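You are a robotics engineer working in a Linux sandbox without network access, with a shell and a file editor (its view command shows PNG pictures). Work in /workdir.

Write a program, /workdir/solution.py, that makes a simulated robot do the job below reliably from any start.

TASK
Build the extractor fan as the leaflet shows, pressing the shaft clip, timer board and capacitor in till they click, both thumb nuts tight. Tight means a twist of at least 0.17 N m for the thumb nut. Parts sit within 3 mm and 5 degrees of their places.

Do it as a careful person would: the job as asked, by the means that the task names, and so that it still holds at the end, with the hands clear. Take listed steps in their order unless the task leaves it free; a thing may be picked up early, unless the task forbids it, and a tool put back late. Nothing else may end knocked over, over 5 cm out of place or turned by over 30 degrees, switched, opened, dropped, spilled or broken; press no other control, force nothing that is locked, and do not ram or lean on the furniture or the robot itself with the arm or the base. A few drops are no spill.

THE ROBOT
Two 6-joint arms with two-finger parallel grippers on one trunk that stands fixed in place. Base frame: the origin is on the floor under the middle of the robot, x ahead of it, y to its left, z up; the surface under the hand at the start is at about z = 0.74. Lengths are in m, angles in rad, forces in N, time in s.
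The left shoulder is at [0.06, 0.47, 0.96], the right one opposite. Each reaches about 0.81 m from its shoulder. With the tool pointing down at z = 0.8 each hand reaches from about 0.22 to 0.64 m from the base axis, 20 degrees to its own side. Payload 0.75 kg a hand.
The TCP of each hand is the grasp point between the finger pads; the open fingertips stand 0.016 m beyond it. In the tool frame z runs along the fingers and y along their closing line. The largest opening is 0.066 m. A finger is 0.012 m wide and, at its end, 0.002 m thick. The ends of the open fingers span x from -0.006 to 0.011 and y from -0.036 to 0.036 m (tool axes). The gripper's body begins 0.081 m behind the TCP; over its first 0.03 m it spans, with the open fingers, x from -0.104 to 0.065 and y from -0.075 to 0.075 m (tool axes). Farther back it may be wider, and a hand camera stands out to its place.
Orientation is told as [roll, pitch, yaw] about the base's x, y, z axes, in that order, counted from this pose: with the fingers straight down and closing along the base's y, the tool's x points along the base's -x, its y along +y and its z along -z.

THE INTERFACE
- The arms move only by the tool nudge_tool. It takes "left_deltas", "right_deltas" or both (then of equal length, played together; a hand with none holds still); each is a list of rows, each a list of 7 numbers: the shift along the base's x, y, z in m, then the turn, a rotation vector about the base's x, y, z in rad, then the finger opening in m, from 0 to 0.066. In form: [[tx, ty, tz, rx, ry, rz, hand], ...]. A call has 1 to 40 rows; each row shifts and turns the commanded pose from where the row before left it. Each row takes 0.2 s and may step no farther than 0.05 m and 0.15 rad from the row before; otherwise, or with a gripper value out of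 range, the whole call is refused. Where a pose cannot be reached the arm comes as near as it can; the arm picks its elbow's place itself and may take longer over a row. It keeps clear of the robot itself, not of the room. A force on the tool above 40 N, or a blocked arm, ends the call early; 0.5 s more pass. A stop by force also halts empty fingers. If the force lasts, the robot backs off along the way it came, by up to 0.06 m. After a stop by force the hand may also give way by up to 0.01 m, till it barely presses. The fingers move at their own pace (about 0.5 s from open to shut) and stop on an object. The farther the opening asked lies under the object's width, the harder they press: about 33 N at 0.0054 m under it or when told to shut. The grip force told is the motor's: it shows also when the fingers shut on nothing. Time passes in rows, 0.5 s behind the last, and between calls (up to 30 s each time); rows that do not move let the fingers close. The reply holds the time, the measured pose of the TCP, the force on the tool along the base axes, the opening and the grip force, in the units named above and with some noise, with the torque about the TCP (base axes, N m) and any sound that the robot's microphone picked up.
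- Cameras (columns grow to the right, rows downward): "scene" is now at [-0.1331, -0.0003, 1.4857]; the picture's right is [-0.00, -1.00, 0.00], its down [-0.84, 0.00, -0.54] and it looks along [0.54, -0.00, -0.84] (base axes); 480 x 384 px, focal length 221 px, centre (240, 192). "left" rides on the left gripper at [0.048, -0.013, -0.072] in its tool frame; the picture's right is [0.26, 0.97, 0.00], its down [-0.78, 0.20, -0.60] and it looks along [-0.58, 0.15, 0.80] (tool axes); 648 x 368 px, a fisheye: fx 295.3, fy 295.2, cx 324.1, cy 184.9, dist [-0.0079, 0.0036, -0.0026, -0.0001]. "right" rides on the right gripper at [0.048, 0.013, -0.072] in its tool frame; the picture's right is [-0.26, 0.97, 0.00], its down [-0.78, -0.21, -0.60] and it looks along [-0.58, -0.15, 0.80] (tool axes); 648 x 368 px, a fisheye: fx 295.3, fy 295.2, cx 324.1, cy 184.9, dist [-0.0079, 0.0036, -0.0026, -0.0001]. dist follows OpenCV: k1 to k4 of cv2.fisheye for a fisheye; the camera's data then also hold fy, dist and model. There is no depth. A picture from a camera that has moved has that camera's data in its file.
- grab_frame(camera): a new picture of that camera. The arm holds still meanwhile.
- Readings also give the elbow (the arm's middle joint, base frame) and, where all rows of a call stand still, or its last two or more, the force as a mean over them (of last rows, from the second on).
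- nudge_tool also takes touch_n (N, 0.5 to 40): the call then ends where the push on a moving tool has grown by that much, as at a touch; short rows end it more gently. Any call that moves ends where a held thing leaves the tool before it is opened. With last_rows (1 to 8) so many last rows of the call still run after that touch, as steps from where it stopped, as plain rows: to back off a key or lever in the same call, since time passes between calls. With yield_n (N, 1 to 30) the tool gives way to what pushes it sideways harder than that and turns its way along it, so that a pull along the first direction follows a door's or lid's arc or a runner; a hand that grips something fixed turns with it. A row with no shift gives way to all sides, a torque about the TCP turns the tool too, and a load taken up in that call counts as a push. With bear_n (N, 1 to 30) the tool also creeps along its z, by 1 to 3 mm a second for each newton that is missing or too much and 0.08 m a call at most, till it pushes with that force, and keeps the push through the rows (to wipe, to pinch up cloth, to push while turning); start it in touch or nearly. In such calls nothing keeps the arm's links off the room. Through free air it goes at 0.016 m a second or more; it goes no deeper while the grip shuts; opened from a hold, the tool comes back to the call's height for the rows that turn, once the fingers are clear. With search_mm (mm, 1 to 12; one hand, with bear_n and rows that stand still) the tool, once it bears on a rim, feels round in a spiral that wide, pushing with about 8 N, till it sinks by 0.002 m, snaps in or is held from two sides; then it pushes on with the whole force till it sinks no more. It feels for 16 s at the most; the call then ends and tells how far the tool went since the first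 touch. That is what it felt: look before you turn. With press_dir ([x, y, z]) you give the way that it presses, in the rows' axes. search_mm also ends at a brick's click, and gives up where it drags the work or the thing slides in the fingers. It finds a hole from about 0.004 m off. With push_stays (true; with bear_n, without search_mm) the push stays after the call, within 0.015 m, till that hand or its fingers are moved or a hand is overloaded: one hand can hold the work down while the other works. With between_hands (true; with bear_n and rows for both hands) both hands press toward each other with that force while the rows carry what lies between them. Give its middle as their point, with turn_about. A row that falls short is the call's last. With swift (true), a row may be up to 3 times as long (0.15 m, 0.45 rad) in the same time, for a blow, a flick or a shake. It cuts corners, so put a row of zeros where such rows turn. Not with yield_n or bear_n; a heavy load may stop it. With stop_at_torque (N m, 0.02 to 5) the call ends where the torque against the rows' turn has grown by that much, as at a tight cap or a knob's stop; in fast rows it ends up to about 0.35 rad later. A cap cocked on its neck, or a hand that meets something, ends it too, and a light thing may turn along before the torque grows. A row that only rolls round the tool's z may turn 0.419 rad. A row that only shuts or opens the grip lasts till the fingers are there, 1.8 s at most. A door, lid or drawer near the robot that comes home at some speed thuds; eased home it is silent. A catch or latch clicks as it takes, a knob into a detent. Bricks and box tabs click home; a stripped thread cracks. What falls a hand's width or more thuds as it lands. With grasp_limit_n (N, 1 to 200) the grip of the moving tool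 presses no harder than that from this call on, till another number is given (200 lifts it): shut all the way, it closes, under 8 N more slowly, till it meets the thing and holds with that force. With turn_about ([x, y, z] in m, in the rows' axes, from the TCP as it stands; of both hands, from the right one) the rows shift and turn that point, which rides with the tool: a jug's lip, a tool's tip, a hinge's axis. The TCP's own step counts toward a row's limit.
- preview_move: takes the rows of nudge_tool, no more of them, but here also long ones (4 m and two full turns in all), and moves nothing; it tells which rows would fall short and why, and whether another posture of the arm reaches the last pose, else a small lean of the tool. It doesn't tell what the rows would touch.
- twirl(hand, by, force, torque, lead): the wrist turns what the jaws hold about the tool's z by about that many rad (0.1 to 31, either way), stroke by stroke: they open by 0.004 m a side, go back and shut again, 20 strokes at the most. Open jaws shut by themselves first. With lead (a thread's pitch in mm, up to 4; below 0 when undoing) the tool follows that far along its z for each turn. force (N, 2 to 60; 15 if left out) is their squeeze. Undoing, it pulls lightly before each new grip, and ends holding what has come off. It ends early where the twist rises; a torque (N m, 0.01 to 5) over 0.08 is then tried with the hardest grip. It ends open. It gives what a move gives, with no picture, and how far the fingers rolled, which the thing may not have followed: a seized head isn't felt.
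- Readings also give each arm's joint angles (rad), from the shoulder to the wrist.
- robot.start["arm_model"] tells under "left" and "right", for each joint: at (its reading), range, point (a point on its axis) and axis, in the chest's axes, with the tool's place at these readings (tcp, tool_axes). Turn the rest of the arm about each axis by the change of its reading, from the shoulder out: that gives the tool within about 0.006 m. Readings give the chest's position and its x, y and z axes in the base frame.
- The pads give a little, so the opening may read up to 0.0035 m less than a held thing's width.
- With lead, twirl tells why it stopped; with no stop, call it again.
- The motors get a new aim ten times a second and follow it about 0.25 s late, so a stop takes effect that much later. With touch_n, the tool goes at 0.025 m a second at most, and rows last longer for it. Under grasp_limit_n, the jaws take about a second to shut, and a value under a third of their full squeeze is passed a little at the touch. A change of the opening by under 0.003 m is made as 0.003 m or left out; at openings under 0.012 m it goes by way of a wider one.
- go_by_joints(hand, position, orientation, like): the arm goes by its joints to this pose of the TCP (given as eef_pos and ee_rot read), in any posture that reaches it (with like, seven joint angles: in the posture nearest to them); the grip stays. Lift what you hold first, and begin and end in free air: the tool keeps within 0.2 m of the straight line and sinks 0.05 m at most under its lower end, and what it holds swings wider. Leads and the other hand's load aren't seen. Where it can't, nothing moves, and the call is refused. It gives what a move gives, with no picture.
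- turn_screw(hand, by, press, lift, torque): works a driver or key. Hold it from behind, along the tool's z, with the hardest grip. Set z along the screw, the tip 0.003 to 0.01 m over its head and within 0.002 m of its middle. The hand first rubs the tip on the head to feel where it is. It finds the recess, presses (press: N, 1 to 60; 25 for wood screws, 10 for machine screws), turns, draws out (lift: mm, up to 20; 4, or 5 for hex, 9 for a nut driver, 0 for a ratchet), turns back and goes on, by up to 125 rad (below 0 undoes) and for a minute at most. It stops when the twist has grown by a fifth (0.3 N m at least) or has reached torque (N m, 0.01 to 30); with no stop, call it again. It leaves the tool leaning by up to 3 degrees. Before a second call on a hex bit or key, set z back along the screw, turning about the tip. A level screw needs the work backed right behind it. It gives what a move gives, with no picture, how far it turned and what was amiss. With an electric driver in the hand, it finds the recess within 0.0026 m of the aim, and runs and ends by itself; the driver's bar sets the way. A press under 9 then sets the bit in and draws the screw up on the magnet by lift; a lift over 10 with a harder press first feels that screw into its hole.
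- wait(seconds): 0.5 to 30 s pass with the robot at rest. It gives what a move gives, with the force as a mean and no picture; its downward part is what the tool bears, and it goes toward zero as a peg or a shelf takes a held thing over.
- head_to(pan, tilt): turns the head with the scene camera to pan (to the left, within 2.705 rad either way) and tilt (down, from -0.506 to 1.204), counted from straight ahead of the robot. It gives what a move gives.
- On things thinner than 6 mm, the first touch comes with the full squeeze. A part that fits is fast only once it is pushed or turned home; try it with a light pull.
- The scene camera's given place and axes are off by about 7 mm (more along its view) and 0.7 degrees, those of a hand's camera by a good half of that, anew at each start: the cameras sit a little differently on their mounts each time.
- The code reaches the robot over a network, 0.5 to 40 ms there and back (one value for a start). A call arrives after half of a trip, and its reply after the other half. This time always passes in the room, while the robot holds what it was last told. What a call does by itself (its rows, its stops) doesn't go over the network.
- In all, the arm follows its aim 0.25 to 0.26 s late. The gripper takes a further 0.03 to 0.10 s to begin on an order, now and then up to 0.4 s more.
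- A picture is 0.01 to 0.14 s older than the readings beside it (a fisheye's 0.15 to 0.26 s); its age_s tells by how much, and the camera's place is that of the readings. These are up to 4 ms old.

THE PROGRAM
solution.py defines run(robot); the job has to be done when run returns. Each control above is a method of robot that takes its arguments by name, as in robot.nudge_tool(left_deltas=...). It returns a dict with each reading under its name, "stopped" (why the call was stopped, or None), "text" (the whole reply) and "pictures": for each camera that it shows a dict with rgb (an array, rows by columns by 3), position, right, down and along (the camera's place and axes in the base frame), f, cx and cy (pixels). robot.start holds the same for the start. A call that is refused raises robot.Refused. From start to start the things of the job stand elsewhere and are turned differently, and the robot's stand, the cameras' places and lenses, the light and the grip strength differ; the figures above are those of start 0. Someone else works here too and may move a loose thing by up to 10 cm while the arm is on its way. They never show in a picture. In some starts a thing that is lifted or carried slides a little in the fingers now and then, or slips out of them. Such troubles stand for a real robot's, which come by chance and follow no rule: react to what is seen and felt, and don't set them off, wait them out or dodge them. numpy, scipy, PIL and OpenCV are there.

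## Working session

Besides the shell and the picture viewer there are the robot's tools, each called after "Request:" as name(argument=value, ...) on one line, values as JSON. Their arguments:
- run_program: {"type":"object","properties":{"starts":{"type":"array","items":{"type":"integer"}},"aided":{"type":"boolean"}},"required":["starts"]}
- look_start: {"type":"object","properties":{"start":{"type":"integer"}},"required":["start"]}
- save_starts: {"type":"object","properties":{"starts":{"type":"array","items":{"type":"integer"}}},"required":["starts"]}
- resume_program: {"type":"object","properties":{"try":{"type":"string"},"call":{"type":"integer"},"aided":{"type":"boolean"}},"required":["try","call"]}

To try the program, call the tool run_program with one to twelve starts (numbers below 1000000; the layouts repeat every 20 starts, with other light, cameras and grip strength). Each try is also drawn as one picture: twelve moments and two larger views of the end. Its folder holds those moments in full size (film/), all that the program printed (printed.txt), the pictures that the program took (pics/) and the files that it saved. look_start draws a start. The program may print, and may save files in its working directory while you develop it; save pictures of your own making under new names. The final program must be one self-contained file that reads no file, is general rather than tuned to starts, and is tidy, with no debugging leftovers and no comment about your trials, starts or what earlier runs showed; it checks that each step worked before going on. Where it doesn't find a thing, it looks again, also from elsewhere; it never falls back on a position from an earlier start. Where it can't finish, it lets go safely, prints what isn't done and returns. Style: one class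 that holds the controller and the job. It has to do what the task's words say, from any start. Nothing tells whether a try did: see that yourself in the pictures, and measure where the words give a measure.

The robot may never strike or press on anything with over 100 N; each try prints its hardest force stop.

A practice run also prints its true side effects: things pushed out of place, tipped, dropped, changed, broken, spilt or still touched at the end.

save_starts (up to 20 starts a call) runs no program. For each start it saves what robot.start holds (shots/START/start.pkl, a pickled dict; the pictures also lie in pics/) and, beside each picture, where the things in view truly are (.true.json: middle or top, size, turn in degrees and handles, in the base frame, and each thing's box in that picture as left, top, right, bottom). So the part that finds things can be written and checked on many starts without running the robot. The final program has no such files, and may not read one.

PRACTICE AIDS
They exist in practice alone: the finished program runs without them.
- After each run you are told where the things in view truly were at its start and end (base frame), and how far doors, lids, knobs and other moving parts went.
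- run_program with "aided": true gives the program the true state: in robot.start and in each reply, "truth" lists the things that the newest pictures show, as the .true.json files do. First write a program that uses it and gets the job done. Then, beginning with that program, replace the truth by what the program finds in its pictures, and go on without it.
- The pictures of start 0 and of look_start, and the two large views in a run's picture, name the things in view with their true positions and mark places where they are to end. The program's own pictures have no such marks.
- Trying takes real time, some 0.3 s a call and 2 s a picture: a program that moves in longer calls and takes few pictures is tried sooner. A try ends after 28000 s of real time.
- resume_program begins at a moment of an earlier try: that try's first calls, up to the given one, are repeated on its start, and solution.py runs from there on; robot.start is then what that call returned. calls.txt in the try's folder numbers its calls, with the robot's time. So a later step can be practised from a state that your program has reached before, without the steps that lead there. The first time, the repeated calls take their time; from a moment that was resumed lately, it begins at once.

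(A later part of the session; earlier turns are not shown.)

View /workdir/pics/m.png

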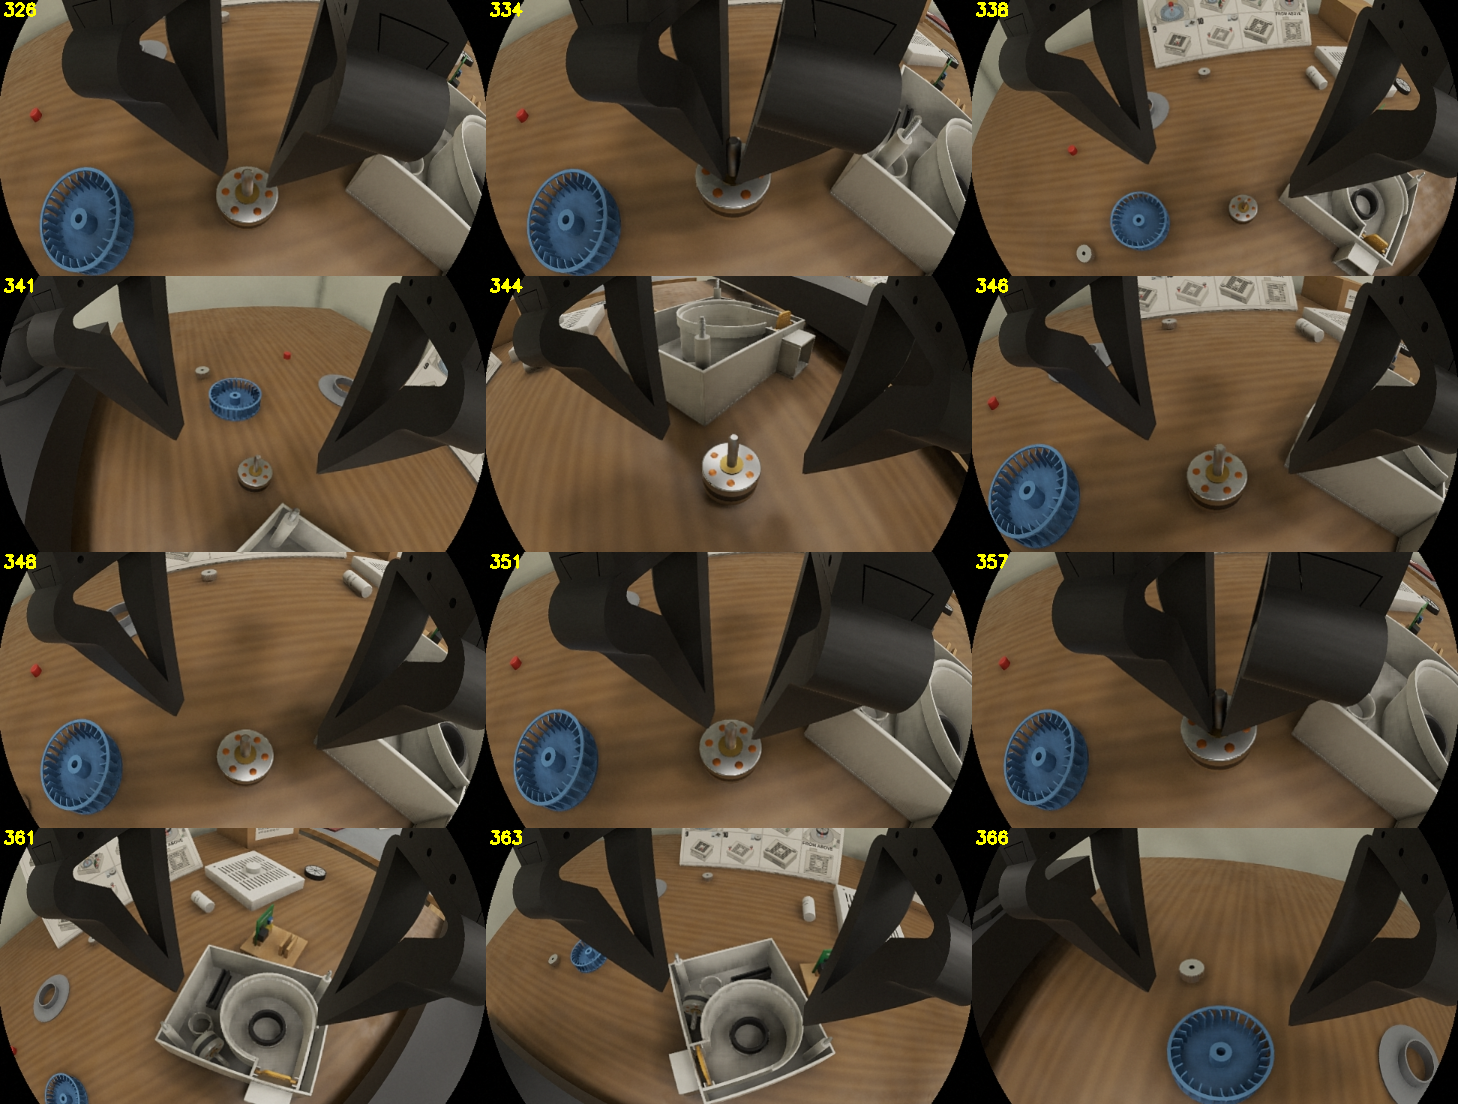

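```bash
cd /workdir && for d in runs/066_*; do echo "$d $(wc -l < $d/calls.txt) $(tail -1 $d/calls.txt) :: $(tail -3 $d/printed.txt | cut -c1-200)"; done; ls runs/066_start2014; cat src/e_handle.py
```

```text
runs/066_start2012 1203 1203 2058.7 s nudge_tool :: The fan is built.
runs/066_start2013 1272 1272 2168.6 s nudge_tool :: The fan is built.
runs/066_start2014 1149 1149 1931.2 s nudge_tool :: The fan is built.
runs/066_start2015 625 625 2359.0 s nudge_tool :: Stopped: no hand gets at the motor or at its place. Not done: fitting the motor, fitting the impeller, fitting the clip, fitting the board, fitting the capacitor, fitting the ring, fitting the filter,
runs/066_start2016 1228 1228 2084.9 s nudge_tool :: The fan is built.
runs/066_start2017 1402 1402 2346.1 s nudge_tool :: The fan is built.
runs/066_start2018 1203 1203 2009.9 s nudge_tool :: The fan is built.
runs/066_start2019 1239 1239 2086.1 s nudge_tool :: The fan is built.
runs/066_start2020 1218 1218 2033.5 s nudge_tool :: The fan is built.
runs/066_start2021 1256 1256 2110.9 s nudge_tool :: The fan is built.
runs/066_start2022 1491 1491 2445.2 s nudge_tool :: The fan is built.
runs/066_start2029 1176 1176 1985.0 s nudge_tool :: The fan is built.
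calls.txt
film
film.png
pics
printed.txt
solution.py

    # ------------------------------------------------------------ keeping track

    def blockers(self, view, *without):
        if "cover" in without and "cover" in self.fitted:
            without = set(without) | {"housing", *self.fitted} - set(NUTS)
        things = [(place, SHAPES[kind_of(name)]["solids"]) for name, place in self.where.items()
                  if name not in without and norm(place[:2, 3] - view["camera"][:2, 3]) < 350]
        held = self.held[view["hand"]]
        if held and held[0] not in without:
            things.append((view["tool"] @ held[1], SHAPES[kind_of(held[0])]["solids"]))
        return things

    def seat(self, name):
        """Where a part belongs; one that goes onto another goes where the top of that was seen."""
        point = np.array(SEATS[name][0], float)
        point[2] -= min(self.turned.get(name, 0) * PITCH / (2 * np.pi), THREAD)
        base = {"impeller": "motor", "clip": "impeller", "filter": "ring"}.get(name)
        if base in self.fitted:
            point[:2] = apply(inv(self.where["housing"]) @ self.where[base], (0, 0, footprint(base)[:, 2].max()))[:2]
        return self.where["housing"] @ pose(point)

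    def put(self, name, place):
        """Notes where a part is; what is fitted goes along with the housing."""
        if name == "housing" and name in self.where:
            for other in self.fitted:
                self.where[other] = place @ inv(self.where[name]) @ self.where[other]
        self.where[name] = place

    def spot(self, view, name, sigma, least=0.4):
        """Measures a part that lies near its known place; tells whether it is there."""
        found = self.match(view, name, self.where[name], sigma)
        self.note("spot", name, found)
        if found["match"] > least:
            self.put(name, found["place"])
        return found["match"] > least

    def spot_housing(self, view, sigma):
        """Measures the housing, by its cover once that is on; tells whether it is there."""
        name = "cover" if "cover" in self.fitted else "housing"
        found = self.match(view, name, self.where[name], sigma)
        if found["match"] < 0.72:
            wider = self.match(view, name, self.where[name], (6, 6, 3, 0.8, 0.8, 3), 2000)
            found = wider if wider["match"] > max(found["match"] + 0.05, 0.5) else found
        self.note("spot", name, found)
        if found["match"] > 0.4:
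            self.put("housing", found["place"] @ inv(self.where[name]) @ self.where["housing"])
        return found["match"] > 0.4

    def lose(self, hand):
        """Notes that a part has left the hand."""
        name, hold = self.held[hand]
        self.where[name], self.held[hand] = flat(*(self.tool(hand) @ hold)[:2, 3]), None
        if kind_of(name) in ROLLING:
            self.tipped.add(name)
        raise self.Lost(name)

    def fit_hold(self, view, hold, sigma, tries=600):
        """Measures the part in the fingers, near a supposed hold."""
        name, tool = self.held[view["hand"]][0], view["tool"]
        pads = tool @ pose((2, 0, 9))
        found = fit(view, self.shape(name), tool @ hold, sigma, pads, self.blockers(view, name), tries)
        return {**found, "hold": inv(tool) @ found["place"]}

    def check_hold(self, hand, view):
        """Measures how the part lies in the fingers: about as it was taken, unless two pictures show that it slid."""
        name = self.held[hand][0]
        width, play = HANDLING[kind_of(name)][0], np.array(PLAY.get(name, FIRM), float)
        found = self.fit_hold(view, self.taken[hand], play)
        slid = self.fit_hold(view, self.taken[hand], play + SLIDE, 3000)
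        self.note("hold", name, found, "slid", slid)
        if slid["match"] > max(0.5, found["match"] + 0.15) and slid["found"] > 1.2 * found["found"] + 4:
            self.move(hand, within_reach(hand, raised(view["tool"], 30)), 8)
            view = self.look(hand)
            found, slid = (self.fit_hold(view, hold, play) for hold in (self.taken[hand], slid["hold"]))
            self.note("hold again", name, found, "slid", slid)
            if slid["match"] > max(0.45, found["match"] + 0.1) and slid["found"] > 1.15 * found["found"] + 2:
                found, self.taken[hand] = slid, slid["hold"]
                self.note("SLID", name)
        if self.width(hand) < width / 3 and (width > 5 or found["match"] < 0.4):
            self.lose(hand)
        if found["match"] > 0.3:
            self.held[hand] = name, found["hold"]

    # ------------------------------------------------------------ handling

    def park(self, hand):
        target = tool_at((300, 540 if hand == "left" else -540, 960), 0)
        if norm(self.tool(hand)[:3, 3] - target[:3, 3]) > 40:
            self.travel(hand, target)

    def load(self, hand):
        return self.reading[hand + "_mean force"][2]

    def gap(self, hand, target):
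        return self.tool(hand)[2, 3] - target[2, 3]

    def lower(self, hand, target, force=5.0, step=4.0):
        """Goes down toward the target till something bears that force; tells how far above it the tool stays."""
        free, gaps = self.load(hand), [np.inf, np.inf, self.gap(hand, target)]
        while gaps[-1] > 0.3 and gaps[-3] - gaps[-1] > 0.3 and self.load(hand) - free < force:
            self.move(hand, raised(target, max(gaps[-1] - step, -1)), 1.5, learn=False)
            gaps.append(self.gap(hand, target))
            self.note("lower", self.tool(hand)[:3, 3] - target[:3, 3], self.reading[hand + "_mean force"])
        return gaps[-1]

    def bear(self, hand, target, force):
        """Presses down ever harder, following what gives way, till a click; tells how far above the target it ends."""
        level, gap = 0.0, self.gap(hand, target)
        for _ in range(12):
            if self.clicked or gap < -4:
                break
            before, level, last = level, min(level + 6, force), gap
            self.press(hand, raised(target, gap), level, 3, before)
            gap = self.gap(hand, target)
            self.note("bear", level, self.tool(hand)[:3, 3] - target[:3, 3], self.reading[hand + "_mean force"])
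            if before == force and last - gap < 0.3:
                break
        if level:
            self.press(hand, self.tool(hand), 1, 2, level)
        return gap

    def pick(self, hand, name, grip):
        """Takes a part, looking at it on the way, and lifts it a little; one that lies askew is squared up gently."""
        in_holder = self.in_holder(name, self.where[name])
        if in_holder:
            self.where[name] = slotted(name, self.where[name])
        tool = self.options(hand, name, self.where[name], self.maps(name), [grip])[1][0]
        hold = inv(tool) @ self.where[name]
        rise = apply(self.where[name], footprint(name))[:, 2].max() + 6 - apply(tool, (7, 0, TIP))[2]
        slant = 1.3 if name in STANDING else 0.3
        view = self.look_from(hand, within_reach(hand, raised(tool, rise + 18)))
        if not self.spot(view, name, (6, 6, 1, slant, slant, 4)):
            raise self.Lost(name)
        self.grip(hand, grip[1] + 14, 200)
        self.settle(hand, raised(self.where[name] @ inv(hold), rise), 1.0, 3)
        if not self.spot(self.look(hand), name, (1.5, 1.5, 1, 0.3, 0.3, 1), 0.3):
            raise self.Lost(name)
        tool = (slotted(name, self.where[name]) if in_holder else self.where[name]) @ inv(hold)
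        self.move(hand, raised(tool, 3), 6)
        self.settle(hand, tool, 0.6, 4)
        if 0.3 < abs(hold[1, 2]) < 0.95:
            self.grip(hand, 0, 7)
        if 0.3 < abs(hold[1, 2]) < 0.6:
            hold = pose((2, 0, 10), np.cross(hold[:3, 2], hold[:3, 2] * (1.1, 0, 1.1))) @ pose((-2, 0, -10)) @ hold
        self.grip(hand, 0, HANDLING[kind_of(name)][2])
        self.source[hand] = self.tool(hand)
        offset = twist_of(inv(self.source[hand]) @ tool) * (1, 0, 1, 0, 1, 0)
        self.taken[hand] = pose(offset[:3], offset[3:]) @ hold
        self.held[hand] = name, self.taken[hand]
        del self.where[name]
        self.note("grip", name, self.width(hand), self.reading[hand + "_finger_force"], twist_of(inv(tool) @ self.tool(hand)))
        self.move(hand, within_reach(hand, raised(self.tool(hand), 30)), 6)
        if in_holder:
            self.shed_holder(hand, name, tool @ hold)
        self.check_hold(hand, self.look(hand))

    def shed_holder(self, hand, name, place):
        """Unless the holder is seen to have stayed behind: sets it down, leans toward its middle and lifts anew."""
        along = yaw_of(place) + (0 if name == "flap" else np.pi / 2)
        holder = min((flat(*place[:2, 3], along + turn) @ pose((0, 23.5, 0)) for turn in (0, np.pi)),
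                     key=lambda each: norm((each - self.where["holder"])[:2, 3]))
        for lean in (0.05, 0.09):
            found = self.match(self.look(hand), "holder", holder, (5, 5, 1.5, 2, 2, 3), 3000)
            self.note("shed", "holder", found)
            if found["match"] > 0.7:
                return
            tool = shifted(self.source[hand], pose(place[:3, 3]), np.r_[0, 0, 0, -lean * holder[:3, 0]])
            self.lower(hand, tool)
            self.move(hand, within_reach(hand, raised(tool, 30)), 4)

    def let_go(self, hand, room=9.0):
        self.grip(hand, self.width(hand) + room)
        self.move(hand, within_reach(hand, raised(self.tool(hand), 35)), 8)

    def release(self, hand):
        name, hold = self.held[hand]
        self.where[name], self.held[hand] = self.tool(hand) @ hold, None
        self.let_go(hand)

    def actual_grasp(self, hand):
        return inv(self.held[hand][1]), self.width(hand), 0.0

    def posed(self, hand, place):
        """The best of the like places for the part in the hand; None if the hand gets at none of them."""
        name, hold = self.held[hand]
        cost, tool = self.options(hand, name, place, margins(self.heights() - LEEWAY), [self.actual_grasp(hand)], 8.0)
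        if np.isfinite(cost[0]):
            return tool[0] @ hold
        self.note("no clear pose", name)
        return place if name in STANDING else None

    def set_down(self, hand, place=None):
        """Puts the held part on the table: at this place if the hand gets there, else at a free one or at its last."""
        name = self.held[hand][0]
        place = None if place is None else self.posed(hand, place)
        if place is None:
            rest = self.best_rest(name, self.heights(), [self.actual_grasp(hand)], [hand])
            place = None if rest is None else self.posed(hand, rest)
        if place is None:
            self.put_back(hand)
            raise self.Lost(name)
        self.travel(hand, within_reach(hand, raised(place, 24) @ inv(self.held[hand][1])))
        self.check_hold(hand, self.look(hand))
        tool = place @ inv(self.held[hand][1])
        self.settle(hand, raised(tool, 4), 1.0, 3)
        self.lower(hand, raised(tool, -3), 7 if name == "housing" else 3, 3)
        self.release(hand)
        self.where[name] = place

    def put_back(self, hand):
        """Returns the held part to where it was taken."""
        tool = self.source[hand]
        self.travel(hand, within_reach(hand, raised(tool, 40)))
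        self.settle(hand, raised(tool, 25), 0.6, 4)
        self.lower(hand, raised(tool, -2), 7 if self.held[hand][0] == "housing" else 3, 3)
        self.release(hand)

    def make_way(self, name):
        """Moves a neighbour aside if no hand gets at the part otherwise."""
        place = self.where[name]
        if np.isfinite(self.rate(name, place, self.maps(name)).min()):
            return
        for other in sorted(self.where, key=lambda n: norm(self.where[n][:2, 3] - place[:2, 3])):
            if other not in (name, "housing", "holder", *STANDING, *self.fitted) \
                    and np.isfinite(self.rate(name, place, self.maps(name, other)).min()):
                return self.put_aside(other, flat(*place[:2, 3]), [drum(170, 0, 5)])

    def put_aside(self, name, place, solids):
        """Moves a part off the ground that these solids cover."""
        rest = self.best_rest(name, np.maximum(self.heights(name), relief([(place, solids)])))
        if rest is None:
            raise self.Failed(f"there is no room to put the {name} aside")
        self.set_down(self.bring(name, rest, False), rest)

    def bring(self, name, goal, seated):
        """Takes a part, regrasping it as needed, till a hand holds it in a way fit for the goal; gives that hand."""
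        for _ in range(8):
            if name in self.tipped and name not in MARKS:
                self.inspect(name)
            self.make_way(name)
            hand, grip, place, final = self.route(name, goal, seated)
            if final and name == "cover" and seated:
                self.preview_seat(hand, grip)
            self.pick(hand, name, grip)
            if final and self.posed(hand, goal) is not None:
                return hand
            self.set_down(hand, None if final else place)
        raise self.Failed(f"the {name} could not be brought near")
```

```bash
cd /workdir && cat src/f_job.py
```

```text
    # ------------------------------------------------------------ the job

    def place_housing(self):
        """Brings the housing to where the hands get at all its seats."""
        for _ in range(3):
            stand, in_way = self.choose_stand()
            if stand is self.where["housing"]:
                return
            for name in in_way:
                self.put_aside(name, stand, SHAPES["housing"]["solids"])
            self.set_down(self.bring("housing", stand, False), stand)
            self.housing_moves += 1
            for hand in HANDS:
                self.study_housing(hand, SIDES[:5])
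            if not any(s["stand"] == self.housing_moves for s in self.sightings):
                raise self.Lost("housing")
            self.weed_sightings()
            if np.isfinite(self.judge_stand(self.where["housing"])[0]):
                return
        raise self.Failed("the housing could not be brought within reach")

    def preview_seat(self, hand, grip):
        """Measures the housing from where the hand will be with the cover, which then hides it."""
        tool = self.options(hand, "cover", self.seat("cover"), self.maps("cover"), [grip], 8.0)[1][0]
        if not self.spot_housing(self.look_from(hand, within_reach(hand, raised(tool, 45))), (4, 4, 1, 0.3, 0.3, 2)):
            raise self.Lost("housing")

    def insert(self, hand, name):
        """Lowers the held part into its seat, feeling round if it lands on the edge; gives the tool's pose there."""
        point, entry, inside, _ = SEATS[name]
        turn = inv(self.seat(name)) @ self.posed(hand, self.seat(name))

        def target(height, shift=np.zeros(3)):
            return pose(shift + (0, 0, height)) @ self.seat(name) @ turn @ inv(self.held[hand][1])

        def align(sigma, shift):
            view = self.look(hand)
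            self.check_hold(hand, view)
            if name != "cover" and not self.spot_housing(view, sigma):
                raise self.Lost("housing")
            self.settle(hand, target(entry + 12, shift), 1.0, 2)
            for slack in (0.4, 1.0, 1.8):
                if self.settle(hand, target(entry + 4, shift), slack, 5, self.held[hand][1][:3, 3]):
                    break

        self.park(OTHER[hand])
        self.travel(hand, within_reach(hand, target(max(entry + 24, 76 - point[2]))))
        align((4, 4, 1, 0.3, 0.3, 2), PECKS[0])
        self.clicked = False
        for shift in PECKS:
            align((1, 1, 0.5, 0.2, 0.2, 0.5), shift)
            if norm((self.tool(hand) - target(0, shift))[:2, 3]) > 3:
                raise self.Failed(f"the hand does not get over the seat of the {name}")
            gap = self.lower(hand, target(-2, shift)) - 2
            if gap > inside - 0.5:
                gap = self.bear(hand, target(0, shift), 10)
            self.note("inserted", name, shift, gap)
            if gap < inside or self.clicked:
                return target(0, shift)
            self.move(hand, target(entry + 8, shift), 2)
        raise self.Failed(f"the {name} does not go into its seat")

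    def hover(self, name, ways):
        """Brings a hand over the best of these ways to touch a fitted part; gives that hand and the tool's pose."""
        costs = self.rate_touches(self.where["housing"], margins(self.heights(name) - LEEWAY), ways)
        if not np.isfinite(np.min(costs)):
            raise self.Failed(f"no hand gets at the {name} to press it in")
        side, way = divmod(np.argmin(costs), len(ways))
        hand, (tool, opening, _) = HANDS[side], ways[way]
        above = within_reach(hand, raised(self.where["housing"] @ tool, max(30, 105 - tool[2, 3])))
        if not self.spot_housing(self.look_from(hand, above), (4, 4, 1, 0.3, 0.3, 3)):
            raise self.Lost("housing")
        self.grip(hand, opening, 200)
        return hand, self.where["housing"] @ tool

    def look_back(self, hand):
        """Lifts the empty hand clear of the fan, opens it and takes a picture."""
        tool = self.tool(hand)
        if tool[2, 3] < TABLE + 105:
            self.move(hand, within_reach(hand, raised(tool, TABLE + 110 - tool[2, 3])), 10)
        self.grip(hand, OPEN)
        return self.look(hand)

    def level_mount(self, hand):
        """Presses the mount down by its wall, where it stands highest, till it is level; gives the last hand used."""
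        for _ in range(5):
            view = self.look_back(hand)
            self.spot_housing(view, (3, 3, 1, 0.3, 0.3, 2))
            found = self.match(view, "mount", self.seat("mount"), (1, 1, 1.5, 5, 5, 1))
            error = inv(self.seat("mount")) @ found["place"]
            self.note("level", "mount", found)
            if found["match"] < 0.35 or (tilt_of(error) < 0.026 and error[2, 3] < 1):
                break
            hand, tool = self.hover("mount", levellers(np.arctan2(-error[1, 2], -error[0, 2])))
            self.move(hand, raised(tool, 30), 12)
            if self.settle(hand, raised(tool, 16), 0.6, 4) or self.settle(hand, raised(tool, 16), 2.0, 4):
                self.move(hand, raised(tool, 3.5), 4)
                self.settle(hand, raised(tool, 3.5), 0.8, 2)
                self.grip(hand, 0, HANDLING["mount"][2])
                self.bear(hand, tool, SEATS["mount"][3])
                self.note("tamped", "mount", self.gap(hand, tool), self.width(hand))
            self.let_go(hand)
        return hand

    def tamp(self, name):
        """Presses on a part with the fingertips till it clicks."""
        hand, tool = self.hover(name, tampers(name))
        self.settle(hand, raised(tool, 9), 0.5)
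        self.lower(hand, raised(tool, -2), 4, 3)
        self.bear(hand, tool, 31)
        self.note("tamped", name, self.gap(hand, tool), self.clicked)
        self.let_go(hand)

    def is_seated(self, hand, name):
        """Looks at a part that has been let go, from elsewhere too if need be; tells whether it is in its seat."""
        place, height = self.where[name], SEATS[name][1] if name in CLICKING else 4
        doubt, in_place = 1 + abs(place[2, 3] - self.seat(name)[2, 3]) / 2, False
        for turn in (None, 0.0, 1.2, -1.2):
            tool = None if turn is None else self.vantage(hand, place[:3, 3], turn, 0, 170)
            view = self.look_back(hand) if tool is None else self.look_from(hand, tool)
            in_place |= name == "cover" or self.spot_housing(view, (3, 3, 1, 0.3, 0.3, 2))
            self.where[name] = min(self.where[name], place, key=lambda p: norm((p - self.seat(name))[:3, 3]))
            if self.spot(view, name, (1.5, 1.5, doubt, 1.5, 1.5, 1.5), 0.3):
                error = inv(self.seat(name)) @ self.where[name]
                self.note("seated", name, error[:3, 3], np.degrees(tilt_of(error)))
                if norm(error[:2, 3]) < 4 and -4 < error[2, 3] < height and tilt_of(error) < 0.12:
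                    return True
        if not in_place:
            raise self.Lost("housing")
        return False

    def put_in(self, name):
        """Fetches a part, puts it into its seat and presses on it; gives the hand that did it."""
        hand = next((h for h in HANDS if self.held[h]), None) or self.bring(name, self.seat(name), True)
        tool = self.insert(hand, name)
        if self.bear(hand, tool, SEATS[name][3]) > 2.5 and name not in ("mount", *NUTS):
            self.bear(hand, tool, 26)
        self.note("pressed", name, self.gap(hand, tool), self.clicked)
        self.release(hand)
        self.fitted.append(name)
        return self.level_mount(hand) if name == "mount" else hand

    def install(self, name):
        """Fits a part, and fits it anew if it does not sit right or does not click when it should."""
        for _ in range(3):
            hand = nearest_hand(self.where[name][:3, 3]) if name in self.fitted else self.put_in(name)
            done = self.is_seated(hand, name)
            if name in CLICKING:
                for _ in range(2):
                    if done and not self.clicked:
                        self.tamp(name)
                done = self.clicked
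            if done:
                return
            self.note("NOT SEATED", name)
            if not self.turned.get(name):
                self.fitted.remove(name)
            if name in MARKS:
                self.orient([], name)
            if name == "cover":
                self.put_aside(name, self.where["housing"], SHAPES["housing"]["solids"])
        raise self.Failed(f"the {name} does not click" if name in CLICKING else f"the {name} is not in its seat")

    def brace(self, name):
        """Holds the fan by the other stud, softly if a nut is on that; gives the hand that is to turn this nut."""
        costs = self.brace_costs(name, self.where["housing"], self.maps(*NUTS))
        tools = self.where["housing"] @ braces(name)
        if not np.isfinite(costs.min()):
            raise self.Failed(f"the hands don't get at {name} together")
        side, way = divmod(costs.argmin(), len(tools))
        hand = HANDS[1 - side]
        view = self.look_from(hand, within_reach(hand, raised(tools[way], 30)))
        if not self.spot_housing(view, (4, 4, 3, 0.3, 0.3, 2)):
            raise self.Lost("housing")
        tool = self.where["housing"] @ braces(name)[way]
        self.opening[hand] = 38.0
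        self.settle(hand, raised(tool, 15), 0.8, 4)
        self.settle(hand, tool, 0.8, 4)
        self.grip(hand, 0, 4 if set(NUTS) <= set(self.fitted) else 200)
        self.bear(hand, tool, 6)
        self.note("brace", hand, costs.min(), lean_of(tool), self.width(hand), self.tool(hand)[:3, 3] - tool[:3, 3])
        self.press(hand, self.tool(hand), 9)
        return OTHER[hand]

    def roll(self, hand, point, start, end, learn=False):
        """Rolls the upright tool about a point from one spin to another; tells whether nothing stopped it."""
        spins = np.linspace(start, end, 2 + int(abs(end - start) / 0.14))[1:]
        return self.drive(hand, self.course(hand, [upright(hand, point, spin) for spin in spins]), learn=learn)

    def sight_nut(self, hand, name):
        """Looks at the cover from above a nut; gives the point at which the tool takes the nut."""
        point = apply(self.where["housing"], SEATS[name][0])
        inward = self.where["housing"][:2, 3] - point[:2]
        spin = np.clip(wrap(np.arctan2(inward[1], inward[0]) - bearing(hand, point)), -STROKE, STROKE)
        self.opening[hand] = OPEN
        self.travel(hand, upright(hand, point + 55 * UP, spin))
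        if not self.spot_housing(self.look(hand), (4, 4, 3, 0.3, 0.3, 1.5)):
            raise self.Lost("housing")
        self.opening[hand] = ROUND_NUT
        self.roll(hand, point + 45 * UP, spin, STROKE + 0.5, True)
        return apply(self.where["housing"], SEATS[name][0]) + 17 * UP

    def stroke(self, hand, name, point, idle):
        """Turns a nut till the wrist is at its end or the nut stops; gives the twists felt and whether it stopped."""
        spin, twists = STROKE, [0.0]
        while spin > 0.01 - STROKE:
            step = min(1.1 if self.turned[name] < RUN_DOWN else 0.15, spin + STROKE)
            if not self.roll(hand, point, spin, spin - step) or self.width(hand) < 20.3:
                return twists, True
            spin, self.turned[name] = spin - step, self.turned[name] + step
            twists.append(self.reading[hand + "_torque"][2] - idle)
            firm, drift = max(twists) > SNUG, norm((self.tool(hand)[:3, 3] - point)[:2])
            self.note("turn", name, self.turned[name], spin, twists[-1], self.width(hand), self.tool(hand)[:3, 3] - point, self.reading[OTHER[hand] + "_mean force"], self.reading[hand + "_mean force"])
            slipped = firm and (twists[-1] < max(twists) - 0.13 or drift > 3.5)
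            if slipped or drift > 5 or np.mean(twists[-2:]) > UTMOST:
                return twists, firm
        return twists, False

    def screw(self, hand, name):
        """Turns a nut till it has stopped twice; takes it higher up if the fingers rub on the cover."""
        point = middle = self.sight_nut(hand, name)
        self.roll(hand, point + 18 * UP, STROKE + 0.5, STROKE)
        idle = np.mean([self.call("wait", seconds=0.5)[hand + "_torque"][2] for _ in range(8)])
        felt, rubs, enough = [], 0, len(self.stops[name]) + 2
        while self.turned[name] < 70 and rubs < 4:
            self.settle(hand, upright(hand, middle, STROKE), 0.6, 4)
            if self.grip(hand, 0, 200) < 19:
                self.note("slipped", self.width(hand))
                return
            twists, stopped = self.stroke(hand, name, point, idle)
            felt += twists
            if not stopped:
                middle = np.r_[(apply(self.tool(hand), (0, 0, 8)) + middle)[:2] / 2, point[2]]
            elif self.turned[name] < RUN_DOWN:
                point, middle, rubs = point + 1.5 * UP, middle + 1.5 * UP, rubs + 1
            else:
                self.stops[name].append((max(felt[-12:]), sum(twist > LOADED for twist in felt[-20:]) >= 8))
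                self.note("firm", name, np.array(felt[-12:]), self.stops[name][-1][1])
                felt = []
            if len(self.stops[name]) == enough or self.is_tight(name):
                return
            self.grip(hand, ROUND_NUT)
            self.move(hand, raised(self.tool(hand), 9), 3)
            self.roll(hand, middle + 9 * UP, wrap(heading_of(self.tool(hand)) - bearing(hand, point)), STROKE, True)

    def is_tight(self, name):
        """Whether a nut took the twist after a good turn under load and stopped once more, or took it four times."""
        stops = self.stops[name]
        held = sum(twist >= TIGHT for twist, _ in stops)
        return held >= (1 if any(drawn for _, drawn in stops[:-1]) else 4)

    def turn_nut(self, name):
        """Screws a nut on while the other hand holds the fan."""
        hand = self.brace(name)
        try:
            self.screw(hand, name)
        finally:
            for each in (hand, OTHER[hand]):
                self.let_go(each, 14)
            self.where[name] = self.seat(name)
        self.note("tightened", name, np.array(self.stops[name]).ravel(), self.is_tight(name))

    def fit_nut(self, name):
        """Puts a thumb nut on its stud and runs it down; whatever twist the other took before no longer counts."""
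        self.stops = {each: [] for each in NUTS}
        for _ in range(4):
            self.install(name)
            self.turn_nut(name)
            if self.stops[name]:
                return
        raise self.Failed(f"{name} does not run down its stud")

    def tighten_nuts(self):
        """Goes round the nuts till both are tight."""
        for name in NUTS * 3:
            if not self.is_tight(name):
                self.turn_nut(name)
        for name in NUTS:
            if not self.is_tight(name):
                raise self.Failed(f"{name} did not take a twist of {TIGHT} N m")

    def pursue(self, step, *arguments):
        """Does a step; looks for whatever goes astray in it and goes on."""
        for _ in range(14):
            try:
                return step(*arguments)
            except self.Lost as lost:
                self.note("LOST", lost.args[0])
                self.find_again(lost.args[0])
        raise self.Failed("things keep going astray")

    def persist(self, *step):
        """Does a step, and begins it anew with free hands if it fails."""
        for _ in range(2):
            try:
                return self.pursue(*step)
            except Exception:
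                self.note("ANEW", __import__("traceback").format_exc()[-200:])
                self.withdraw()
        return self.pursue(*step)

    def withdraw(self):
        """Puts down what is still held and takes both hands away."""
        for hand in sorted(HANDS, key=lambda each: bool(self.held[each])):
            try:
                if self.held[hand]:
                    self.put_back(hand)
                elif not self.opening[hand]:
                    self.let_go(hand)
                self.park(hand)
            except Exception as reason:
                print(f"The {hand} hand could not withdraw: {reason}")

    def build(self):
        """Does the leaflet's steps in their order; after one that fails it only lets go and tells what is left."""
        steps = [("finding the parts", self.find_parts), ("placing the housing", self.place_housing),
                 *[(f"fitting the {name}", self.fit_nut if name in NUTS else self.install, name) for name in SEATS],
                 ("getting both nuts tight", self.tighten_nuts)]
        for number, (_, *step) in enumerate(steps):
            try:
                self.persist(*step)
            except Exception as reason:
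                self.note("STOP", __import__("traceback").format_exc())
                print(f"Stopped: {reason}. Not done: {', '.join(label for label, *_ in steps[number:])}.")
                break
        else:
            print("The fan is built.")
        self.withdraw()
```

View /workdir/runs/066_start2029/film.png

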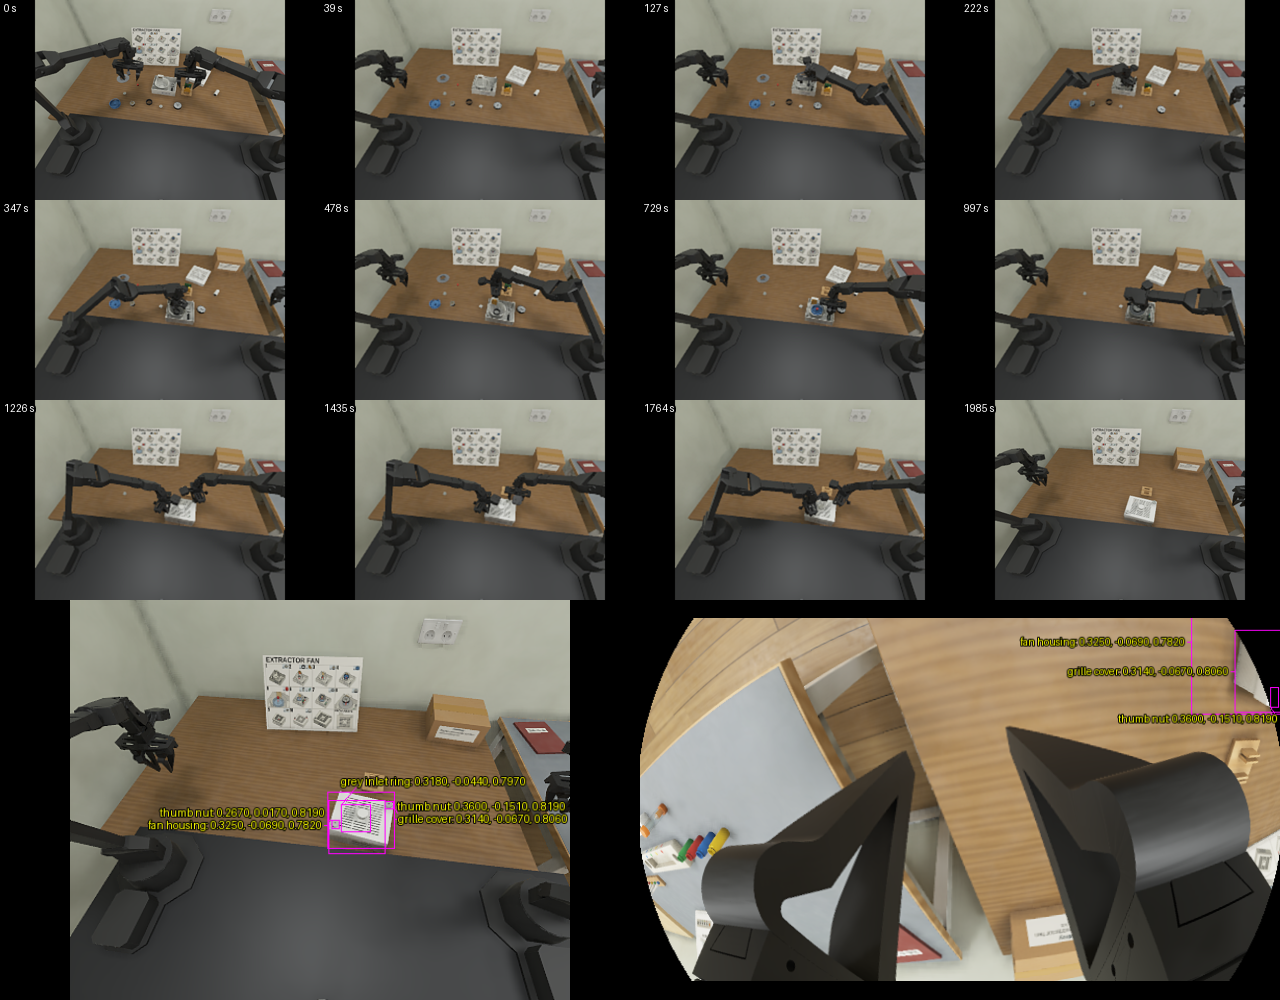

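```bash
cd /workdir && cat src/cc_parts.py && sed -n 1,95p src/de_plan.py
```

```text
# ---------------------------------------------------------------- how the parts are held and where they go
# Per part: the width between the fingers, the height of the fingertips on it, the squeeze (N), and in how many
# turns about its axis it is the same.
HANDLING = {"housing": (4, 40, 200, 1), "mount": (4, 10, 15, 24), "flap": (3, 51, 200, 1), "motor": (6, 25, 200, 24),
            "impeller": (16, 5, 200, 24), "clip": (15, 2.5, 200, 24), "capacitor": (25, 36, 200, 24),
            "board": (1.6, 43, 200, 1), "ring": (52, 4.5, 20, 24), "filter": (58, 4, 20, 24),
            "cover": (34.5, 28.5, 200, 2), "nut": (24, 3, 200, 24)}
# Per part, in the leaflet's order: where it sits in the housing, how far above that it may first meet its seat, below
# which height it has surely entered, and how hard it is pressed in (N).
SEATS = {"mount": ((*AXIS, 4), 8, 4.5, 10), "flap": ((-48.9, 64.1, 4), 51, 42, 8),
         "motor": ((*AXIS, 4), 18, 14, 18), "impeller": ((*AXIS, 26), 24, 20, 12),
         "clip": ((*AXIS, 41), 9, 5.5, 20), "board": ((60, -34, 6), 17, 10.5, 20),
         "capacitor": ((*SOCKET, 4), 17, 13.5, 20), "ring": ((*AXIS, 50.3), 6, 2.5, 5),
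         "filter": ((*AXIS, 53), 12, 8, 5), "cover": ((0, 0, 46), 15, 11, 6),
         "nut 1": ((*STUDS[0], 77.3), 7, 3.5, 3), "nut 2": ((*STUDS[1], 77.3), 7, 3.5, 3)}
# For parts that can lie on their side or stand on their head: the radius and the height of what they roll on.
ROLLING = {"capacitor": (12.5, 54), "clip": (7.4, 11.7), "nut": (12, 14), "mount": (23, 17.3), "motor": (18, 20.4)}
CLICKING = ("clip", "board", "capacitor")
# The parts that stand in the holder, and by how much they lean in its slots (rad).
STANDING = {"flap": 0.0, "board": 0.035}
NUTS = ("nut 1", "nut 2")
# Per part, in the order in which they are looked for: its colour against the table's (warmth, greenness,
# brightness), a radius that it fills, one that it leaves free, and the height at which that holds.
LOOKS = {"housing": ((-0.53, -0.04, 0.4), 70, 125, 30), "cover": ((-0.53, -0.04, 0.6), 72, 122, 22),
         "board": ((-0.5, 0.23, 0), 10, 32, 50), "flap": ((0.35, 0.16, 0.15), 10, 32, 45),
         "ring": ((-0.6, -0.05, 0.3), 50, 57, 3), "impeller": ((-1.2, -0.03, 0.1), 34, 44, 12),
         "filter": ((-0.55, -0.04, 0.5), 25, 33, 12), "capacitor": ((-0.55, -0.05, 0.65), 15, 33, 15),
         "mount": ((-0.4, -0.05, -0.55), 23, 29, 10), "clip": ((0.4, -0.42, 0), 6, 12, 7),
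         "nut": ((-0.55, -0.04, 0.6), 10, 17, 10), "motor": ((-0.42, -0.05, 0.3), 17, 24, 16)}
PARTS = (*list(LOOKS)[:-2], *NUTS, "motor")
# For parts whose outline is the same both ways round: the half turn, points on the marked face, its normal, and
# weights (of the three tints, of how much the face looks up, and of 1) whose sum is positive for the marked face.
MARKS = {"capacitor": (pose((0, 0, 54), (np.pi, 0, 0)), circle(5, 54, count=8), UP, (0, 0, -3, 3, -2.25)),
         "board": (pose(turn=(0, 0, np.pi)), corners((1,), (-16, -12, -8, 8, 12, 16), (21, 25, 29)), (1, 0, 0),
                   (0, -5, 0, 0, 1.5))}
# How far a part may lie from where it was taken (mm and degrees along and about the tool's axes), and after a slide.
PLAY = {"housing": (3, 1, 2, 2, 4, 4), "cover": (0.8, 0.6, 1, 1, 1.5, 1.5), "mount": (1, 0.6, 1, 1.5, 2, 1.5)}
FIRM, SLIDE = (0.6, 0.5, 0.9, 0.5, 1, 0.5), (2.5, 0, 5, 0, 4, 0)
RELAY_COST, LEEWAY = 1.5, 3.0
# Twists on a nut (N m): where it counts as loaded, as snug and as tight, and where to leave off.
LOADED, SNUG, TIGHT, UTMOST = 0.09, 0.15, 0.18, 0.28
# The wrist's roll to either side and the turn before which no nut can be down (rad), the thread's pitch and length,
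# and the fingers' opening round a nut.
STROKE, RUN_DOWN, PITCH, THREAD, ROUND_NUT = 2.2, 34.0, 0.8, 5.0, 42.0
PECKS = np.vstack([np.zeros((2, 3)), circle(1.0, count=5), circle(2.0, count=8)])
DRIFTS = [pose(shift, (0, 0, turn)) for shift, turn in zip(circle(10, count=4), (0.12, -0.12, -0.12, 0.12))]
LEANS = (0, 0.2, 0.4, 0.6, 0.75, 0.9)
SURVEY = ((290, 100, -0.3), (440, 170, -0.2), (540, 280, 0.15), (440, 380, -0.3), (440, 560, -0.3), (290, 500, -0.3))
SIDES = ((0, 0.1), (0, 0.5), (0.7, 0.45), (0.9, 0), (1.9, 0), (-0.7, 0.45), (-0.9, 0), (-1.9, 0))
PLATFORM = [box((0, 192), (-620, 620), (0, 108))]
LEAFLET = [box((x, x + 20), (-700, 500), (0, 2 * (x - 750))) for x in range(770, 900, 20)]


def kind_of(name):
    return name.split()[0]


@cache
def footprint(name):
    """Points on a part's outside, close enough together to check it against the map."""
    points = np.vstack([corner for _, corner in SHAPES[kind_of(name)]["solids"]])
    low, high = points.min(0), points.max(0)
    grid = corners(*[np.linspace(a, b, int((b - a) / 10) + 2) for a, b in zip(low[:2], high[:2])], (low[2], high[2]))
    if name != "holder" and HANDLING[kind_of(name)][3] > 2:
        grid = np.vstack([grid[norm(grid[:, :2], axis=1) < high[0]], circle(high[0], low[2], count=24),
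                          circle(high[0], high[2], count=24)])
    return grid


def pinch(tips, heading, lean, ahead=2.0):
    """The tool pose that has the pads round an upright line, with the fingertips reaching down to this point of it."""
    return tool_at(tips + (7 * np.cos(lean) + 5.5 * abs(np.sin(lean))) * UP, heading, lean) @ pose((-ahead, 0, -9))


@cache
def grasps(name):
    """The ways to hold a part: the tool's pose in the part's frame, the width between the fingers and a cost."""
    kind = kind_of(name)
    width, tips = HANDLING[kind][:2]

    def grasp(x, y, heading, lean, cost=0.0):
        return pinch((x, y, tips), heading, lean, 0 if kind == "nut" else 2), width, cost

    if kind == "housing":
        return [grasp(AXIS[0] + 54 * np.cos(a), 54 * np.sin(a), a + side, lean, 1.5 * a * a)
                for a in np.linspace(-0.9, 0.9, 7) for side in (-np.pi / 2, np.pi / 2) for lean in LEANS[:5]]
    if kind in STANDING:
        along = 0 if kind == "flap" else np.pi / 2
        return [grasp(0, 0, along + flip, lean) for flip in (0, np.pi) for lean in (-0.4, -0.2, *LEANS[:5])]
    if kind == "mount":
        return [grasp(0, 21, 0, lean) for lean in LEANS]
    if kind == "cover":
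        return [grasp(0, 0, heading, lean) for heading in np.arange(12) * np.pi / 12 for lean in (*LEANS, 1.0)]
    return [grasp(0, 0, 0, lean) for lean in LEANS[:1 if kind == "capacitor" else None]]


@cache
def slants(name):
    """More ways to hold a part that is not upright: at slopes that serve to turn it up, and askew to reach far."""
    radius, height = ROLLING[kind_of(name)]

    def grasp(z, slope, depth, skew=0.0):
        return pose((0, 0, z), (skew, 0, 0)) @ tool_at((0, 0, 0), 0, np.radians(slope)) @ pose((-2, 0, depth - TIP))

    if name != "capacitor":
        return [(grasp(height / 2 + max(8.5 - height / 2, 0) * np.sign(90 - slope), side * slope, 3.5), 2 * radius, 0.0)
                for slope in (38, 52, 70, 90, 110, 128, 142, 170) for side in (-1, 1)]
    return [*[(grasp(z, side * slope, 6), 2 * radius, abs(z - 30) / 40)
              for z in (30, 14, 44) for slope in (38, 45, 55, 70, 90, 110, 125, 135, 142) for side in (-1, 1)],
            *[(pose(turn=(0, 0, turn)) @ grasp(27, 0, depth, side * np.pi / 2), height, 2.5 - depth / 3)
              for turn in (0, np.pi / 24) for side in (-1, 1) for depth in (6, 0)],
            *[(grasp(z, slope, depth, side * skew), height, cost) for slope in (-142, -38, 38, 142) for side in (-1, 1)
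              for z, depth, skew, cost in ((27, 3, 1.1, 3.0), (13, 6, 0.4, 4.0), (41, 6, 0.4, 4.0))]]


def tampers(name):
    """The ways to press on a fitted part with the shut fingertips, as grasps of the housing."""
    top = np.add(SEATS[name][0], footprint(name)[:, 2].max() * UP)
    headings = (0, np.pi) if name == "board" else np.arange(12) * np.pi / 6
    return [(tool_at(top, heading, lean) @ pose((-2, 0, -TIP)), 0.0, 0.0) for heading in headings for lean in (0, 0.2)]


def levellers(angle):
    """The ways to take the wall of the fitted mount at about this angle, as grasps of the housing."""
    return [(pinch((AXIS[0] + 20.5 * np.cos(a), 20.5 * np.sin(a), 14), a + side, lean), 12.5, 3 * abs(a - angle))
            for a in angle + np.linspace(-1.5, 1.5, 11) for side in (-np.pi / 2, np.pi / 2) for lean in LEANS[:3]]


@cache
def braces(name):
    """Tool poses in the housing's frame that hold the other stud, out of the way of a hand that turns this nut."""
    x, y, _ = SEATS[name][0]
    tools = [pinch((-x, -y, 75.3), heading, lean)
             for heading in np.arange(24) * np.pi / 12 for lean in (0.2, 0.4, 0.6, 0.75)]
    return np.array([tool for tool in tools if norm(apply(tool, HAND_SKIN)[:, :2] - (x, y), axis=1).min() > 132])


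def equivalents(name, place):
    count = HANDLING[kind_of(name)][3]
    return np.array([place @ pose(turn=(0, 0, 2 * np.pi * i / count)) for i in range(count)])


def slotted(name, place):
    """How a part stands loosely in the holder if its top is where this place has it."""
    top = apply(place, (0, 0, 55))
    return flat(*top[:2], yaw_of(place), top[2]) @ pose(turn=(0, STANDING[name], 0)) @ pose((0, 0, -55))


def rests(name, x, y, tipped):
    """The ways in which a part can be at a spot on the table; the flap and the board stand in their holder."""
    turns = np.arange(12) * np.pi / 6
    if tipped:
        radius, height = ROLLING[kind_of(name)]
        lying = pose((0, 0, radius), (0, np.pi / 2, 0)) @ pose((0, 0, -height / 2))
        upset = [flat(x, y) @ pose((0, 0, height), (np.pi, 0, 0))] if name in ("clip", *NUTS) else []
        return [flat(x, y), *[flat(x, y, yaw) @ lying for yaw in turns], *upset]
    if name in STANDING:
        return [flat(x, y, yaw, TABLE + 10) for yaw in turns[:6]]
    return [flat(x, y, yaw) for yaw in turns[:{"cover": 6, "housing": 12}.get(name, 1)]]

    # ------------------------------------------------------------ planning

    def heights(self, *without, things=None):
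        things = self.where if things is None else things
        return relief([(flat(0, 0), PLATFORM + LEAFLET)] + [(place, SHAPES[kind_of(name)]["solids"])
                                                            for name, place in things.items() if name not in without])

    def maps(self, *without, things=None):
        return margins(self.heights(*without, things=things))

    def grips(self, name):
        return grasps(name) + (slants(name) if name in self.tipped else [])

    def free_places(self, name, heights):
        """Places on the table, within reach, where a part could be put down."""
        if name in STANDING:
            return []
        heights, step = widened(heights, 22), 60 if name in ("cover", "housing", *self.tipped) else 30
        return [place for x in range(240, 560, step) for y in range(-420, 421, step)
                for place in rests(name, x, y, name in self.tipped)
                if headroom(heights, apply(place, footprint(name))) > -1]

    @staticmethod
    def options(hand, name, place, maps, grips, room=14.0, lean_cost=2.0):
        """For each grasp of a part at a place: the least cost and the tool pose that has it."""
        tools = equivalents(name, place)[None] @ np.array([grip[0] for grip in grips])[:, None]
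        level = np.abs(tools[..., 2, 1]) < 0.14
        costs = np.full(level.shape, np.inf)
        if level.any():
            costs[level] = effort(hand, tools[level]) + lean_cost * lean_of(tools[level]) ** 2
        least, chosen = np.full(len(grips), np.inf), tools[:, 0].copy()
        for i in np.flatnonzero(np.isfinite(costs.min(1))):
            skin = finger_skin(min(OPEN, grips[i][1] + room))
            for k in np.argsort(costs[i]):
                if costs[i, k] >= least[i]:
                    break
                tight, roomy, wide = (headroom(heights, apply(tools[i, k], points))
                                      for heights, points in zip(maps, (skin, skin, HAND_SKIN)))
                cost = costs[i, k] + (np.inf if tight < 0.3 or wide < 4 else (roomy < 0.3) + 0.5 * (wide < 15))
                if cost < least[i]:
                    least[i], chosen[i] = cost, tools[i, k]
        return least + [grip[2] for grip in grips], chosen

    def rate(self, name, place, maps, *terms):
        """The cost of every grasp of a part at a place, the left hand's first."""
        return np.concatenate([self.options(hand, name, place, maps, self.grips(name), *terms)[0] for hand in HANDS])

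    def rate_seat(self, name, seat, maps):
        return self.rate(name, seat, maps, 8.0, 12.0 if HANDLING[kind_of(name)][3] > 2 else 4.0)

    def rate_touches(self, stand, maps, ways):
        """For each hand: the cost of these ways to touch something in the housing."""
        return [self.options(hand, "housing", stand, maps, ways, 0.0, 12.0)[0] for hand in HANDS]

    def route(self, name, goal, seated):
        """The first leg of the best way to the goal, by regrasping on the table if need be.

        It gives the hand, the grasp, the place to go to and whether that is the goal."""
        maps, places = self.maps(name), [self.where[name], goal]
        costs = [self.rate(name, places[0], maps), (self.rate_seat if seated else self.rate)(name, goal, maps)]
        if not np.isfinite(costs[0].min() + costs[1].min()):
            raise self.Failed(f"no hand gets at the {name} or at its place")
        if (costs[0] + costs[1]).min() > costs[0].min() + costs[1].min() + RELAY_COST:
            places += self.free_places(name, self.heights(name))
            costs += [self.rate(name, place, maps) + 0.2 for place in places[2:]]
        costs, spots = np.array(costs), np.array([place[:2, 3] for place in places])
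        legs = np.array([(cost + costs).min(1) + norm(spots - spot, axis=1) / 600 for cost, spot in zip(costs, spots)])
        totals, before = dijkstra(legs + RELAY_COST, indices=0, return_predecessors=True)
        if not np.isfinite(totals[1]):
            raise self.Failed(f"there is no way to carry the {name}")
        first = 1
        while before[first] != 0:
            first = before[first]
        side, grip = divmod((costs[0] + costs[first]).argmin(), len(self.grips(name)))
        self.note("route", name, HANDS[side], grip, totals[1], places[first][:3, 3], first == 1)
        return HANDS[side], self.grips(name)[grip], places[first], first == 1

    def best_rest(self, name, heights, grips=None, hands=HANDS):
        """The free place to which a part is most easily brought with one of these grasps; None if there is none."""
        maps, places = margins(heights - (0 if grips is None else LEEWAY)), self.free_places(name, heights)
        if grips is None:
            grips, start = self.grips(name), self.where[name]
            lifts = self.rate(name, start, self.maps(name))
        else:
            lifts, start = 0.0, self.tool(hands[0])
        costs = [(lifts + np.concatenate([self.options(hand, name, place, maps, grips)[0] for hand in hands])).min()
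                 + norm(place[:2, 3] - start[:2, 3]) / 600 for place in places]
        return places[np.argmin(costs)] if np.isfinite(min(costs, default=np.inf)) else None

    @staticmethod
    def nut_work(name, stands):
        """For each place of the housing, turning hand and brace of the other hand: the cost of tightening a nut."""
        studs, holds = stands @ pose(SEATS[name][0]), stands[:, None] @ braces(name)
        wrists, costs = holds[..., :2, 3] - HAND_LENGTH * holds[..., :2, 2], []
```

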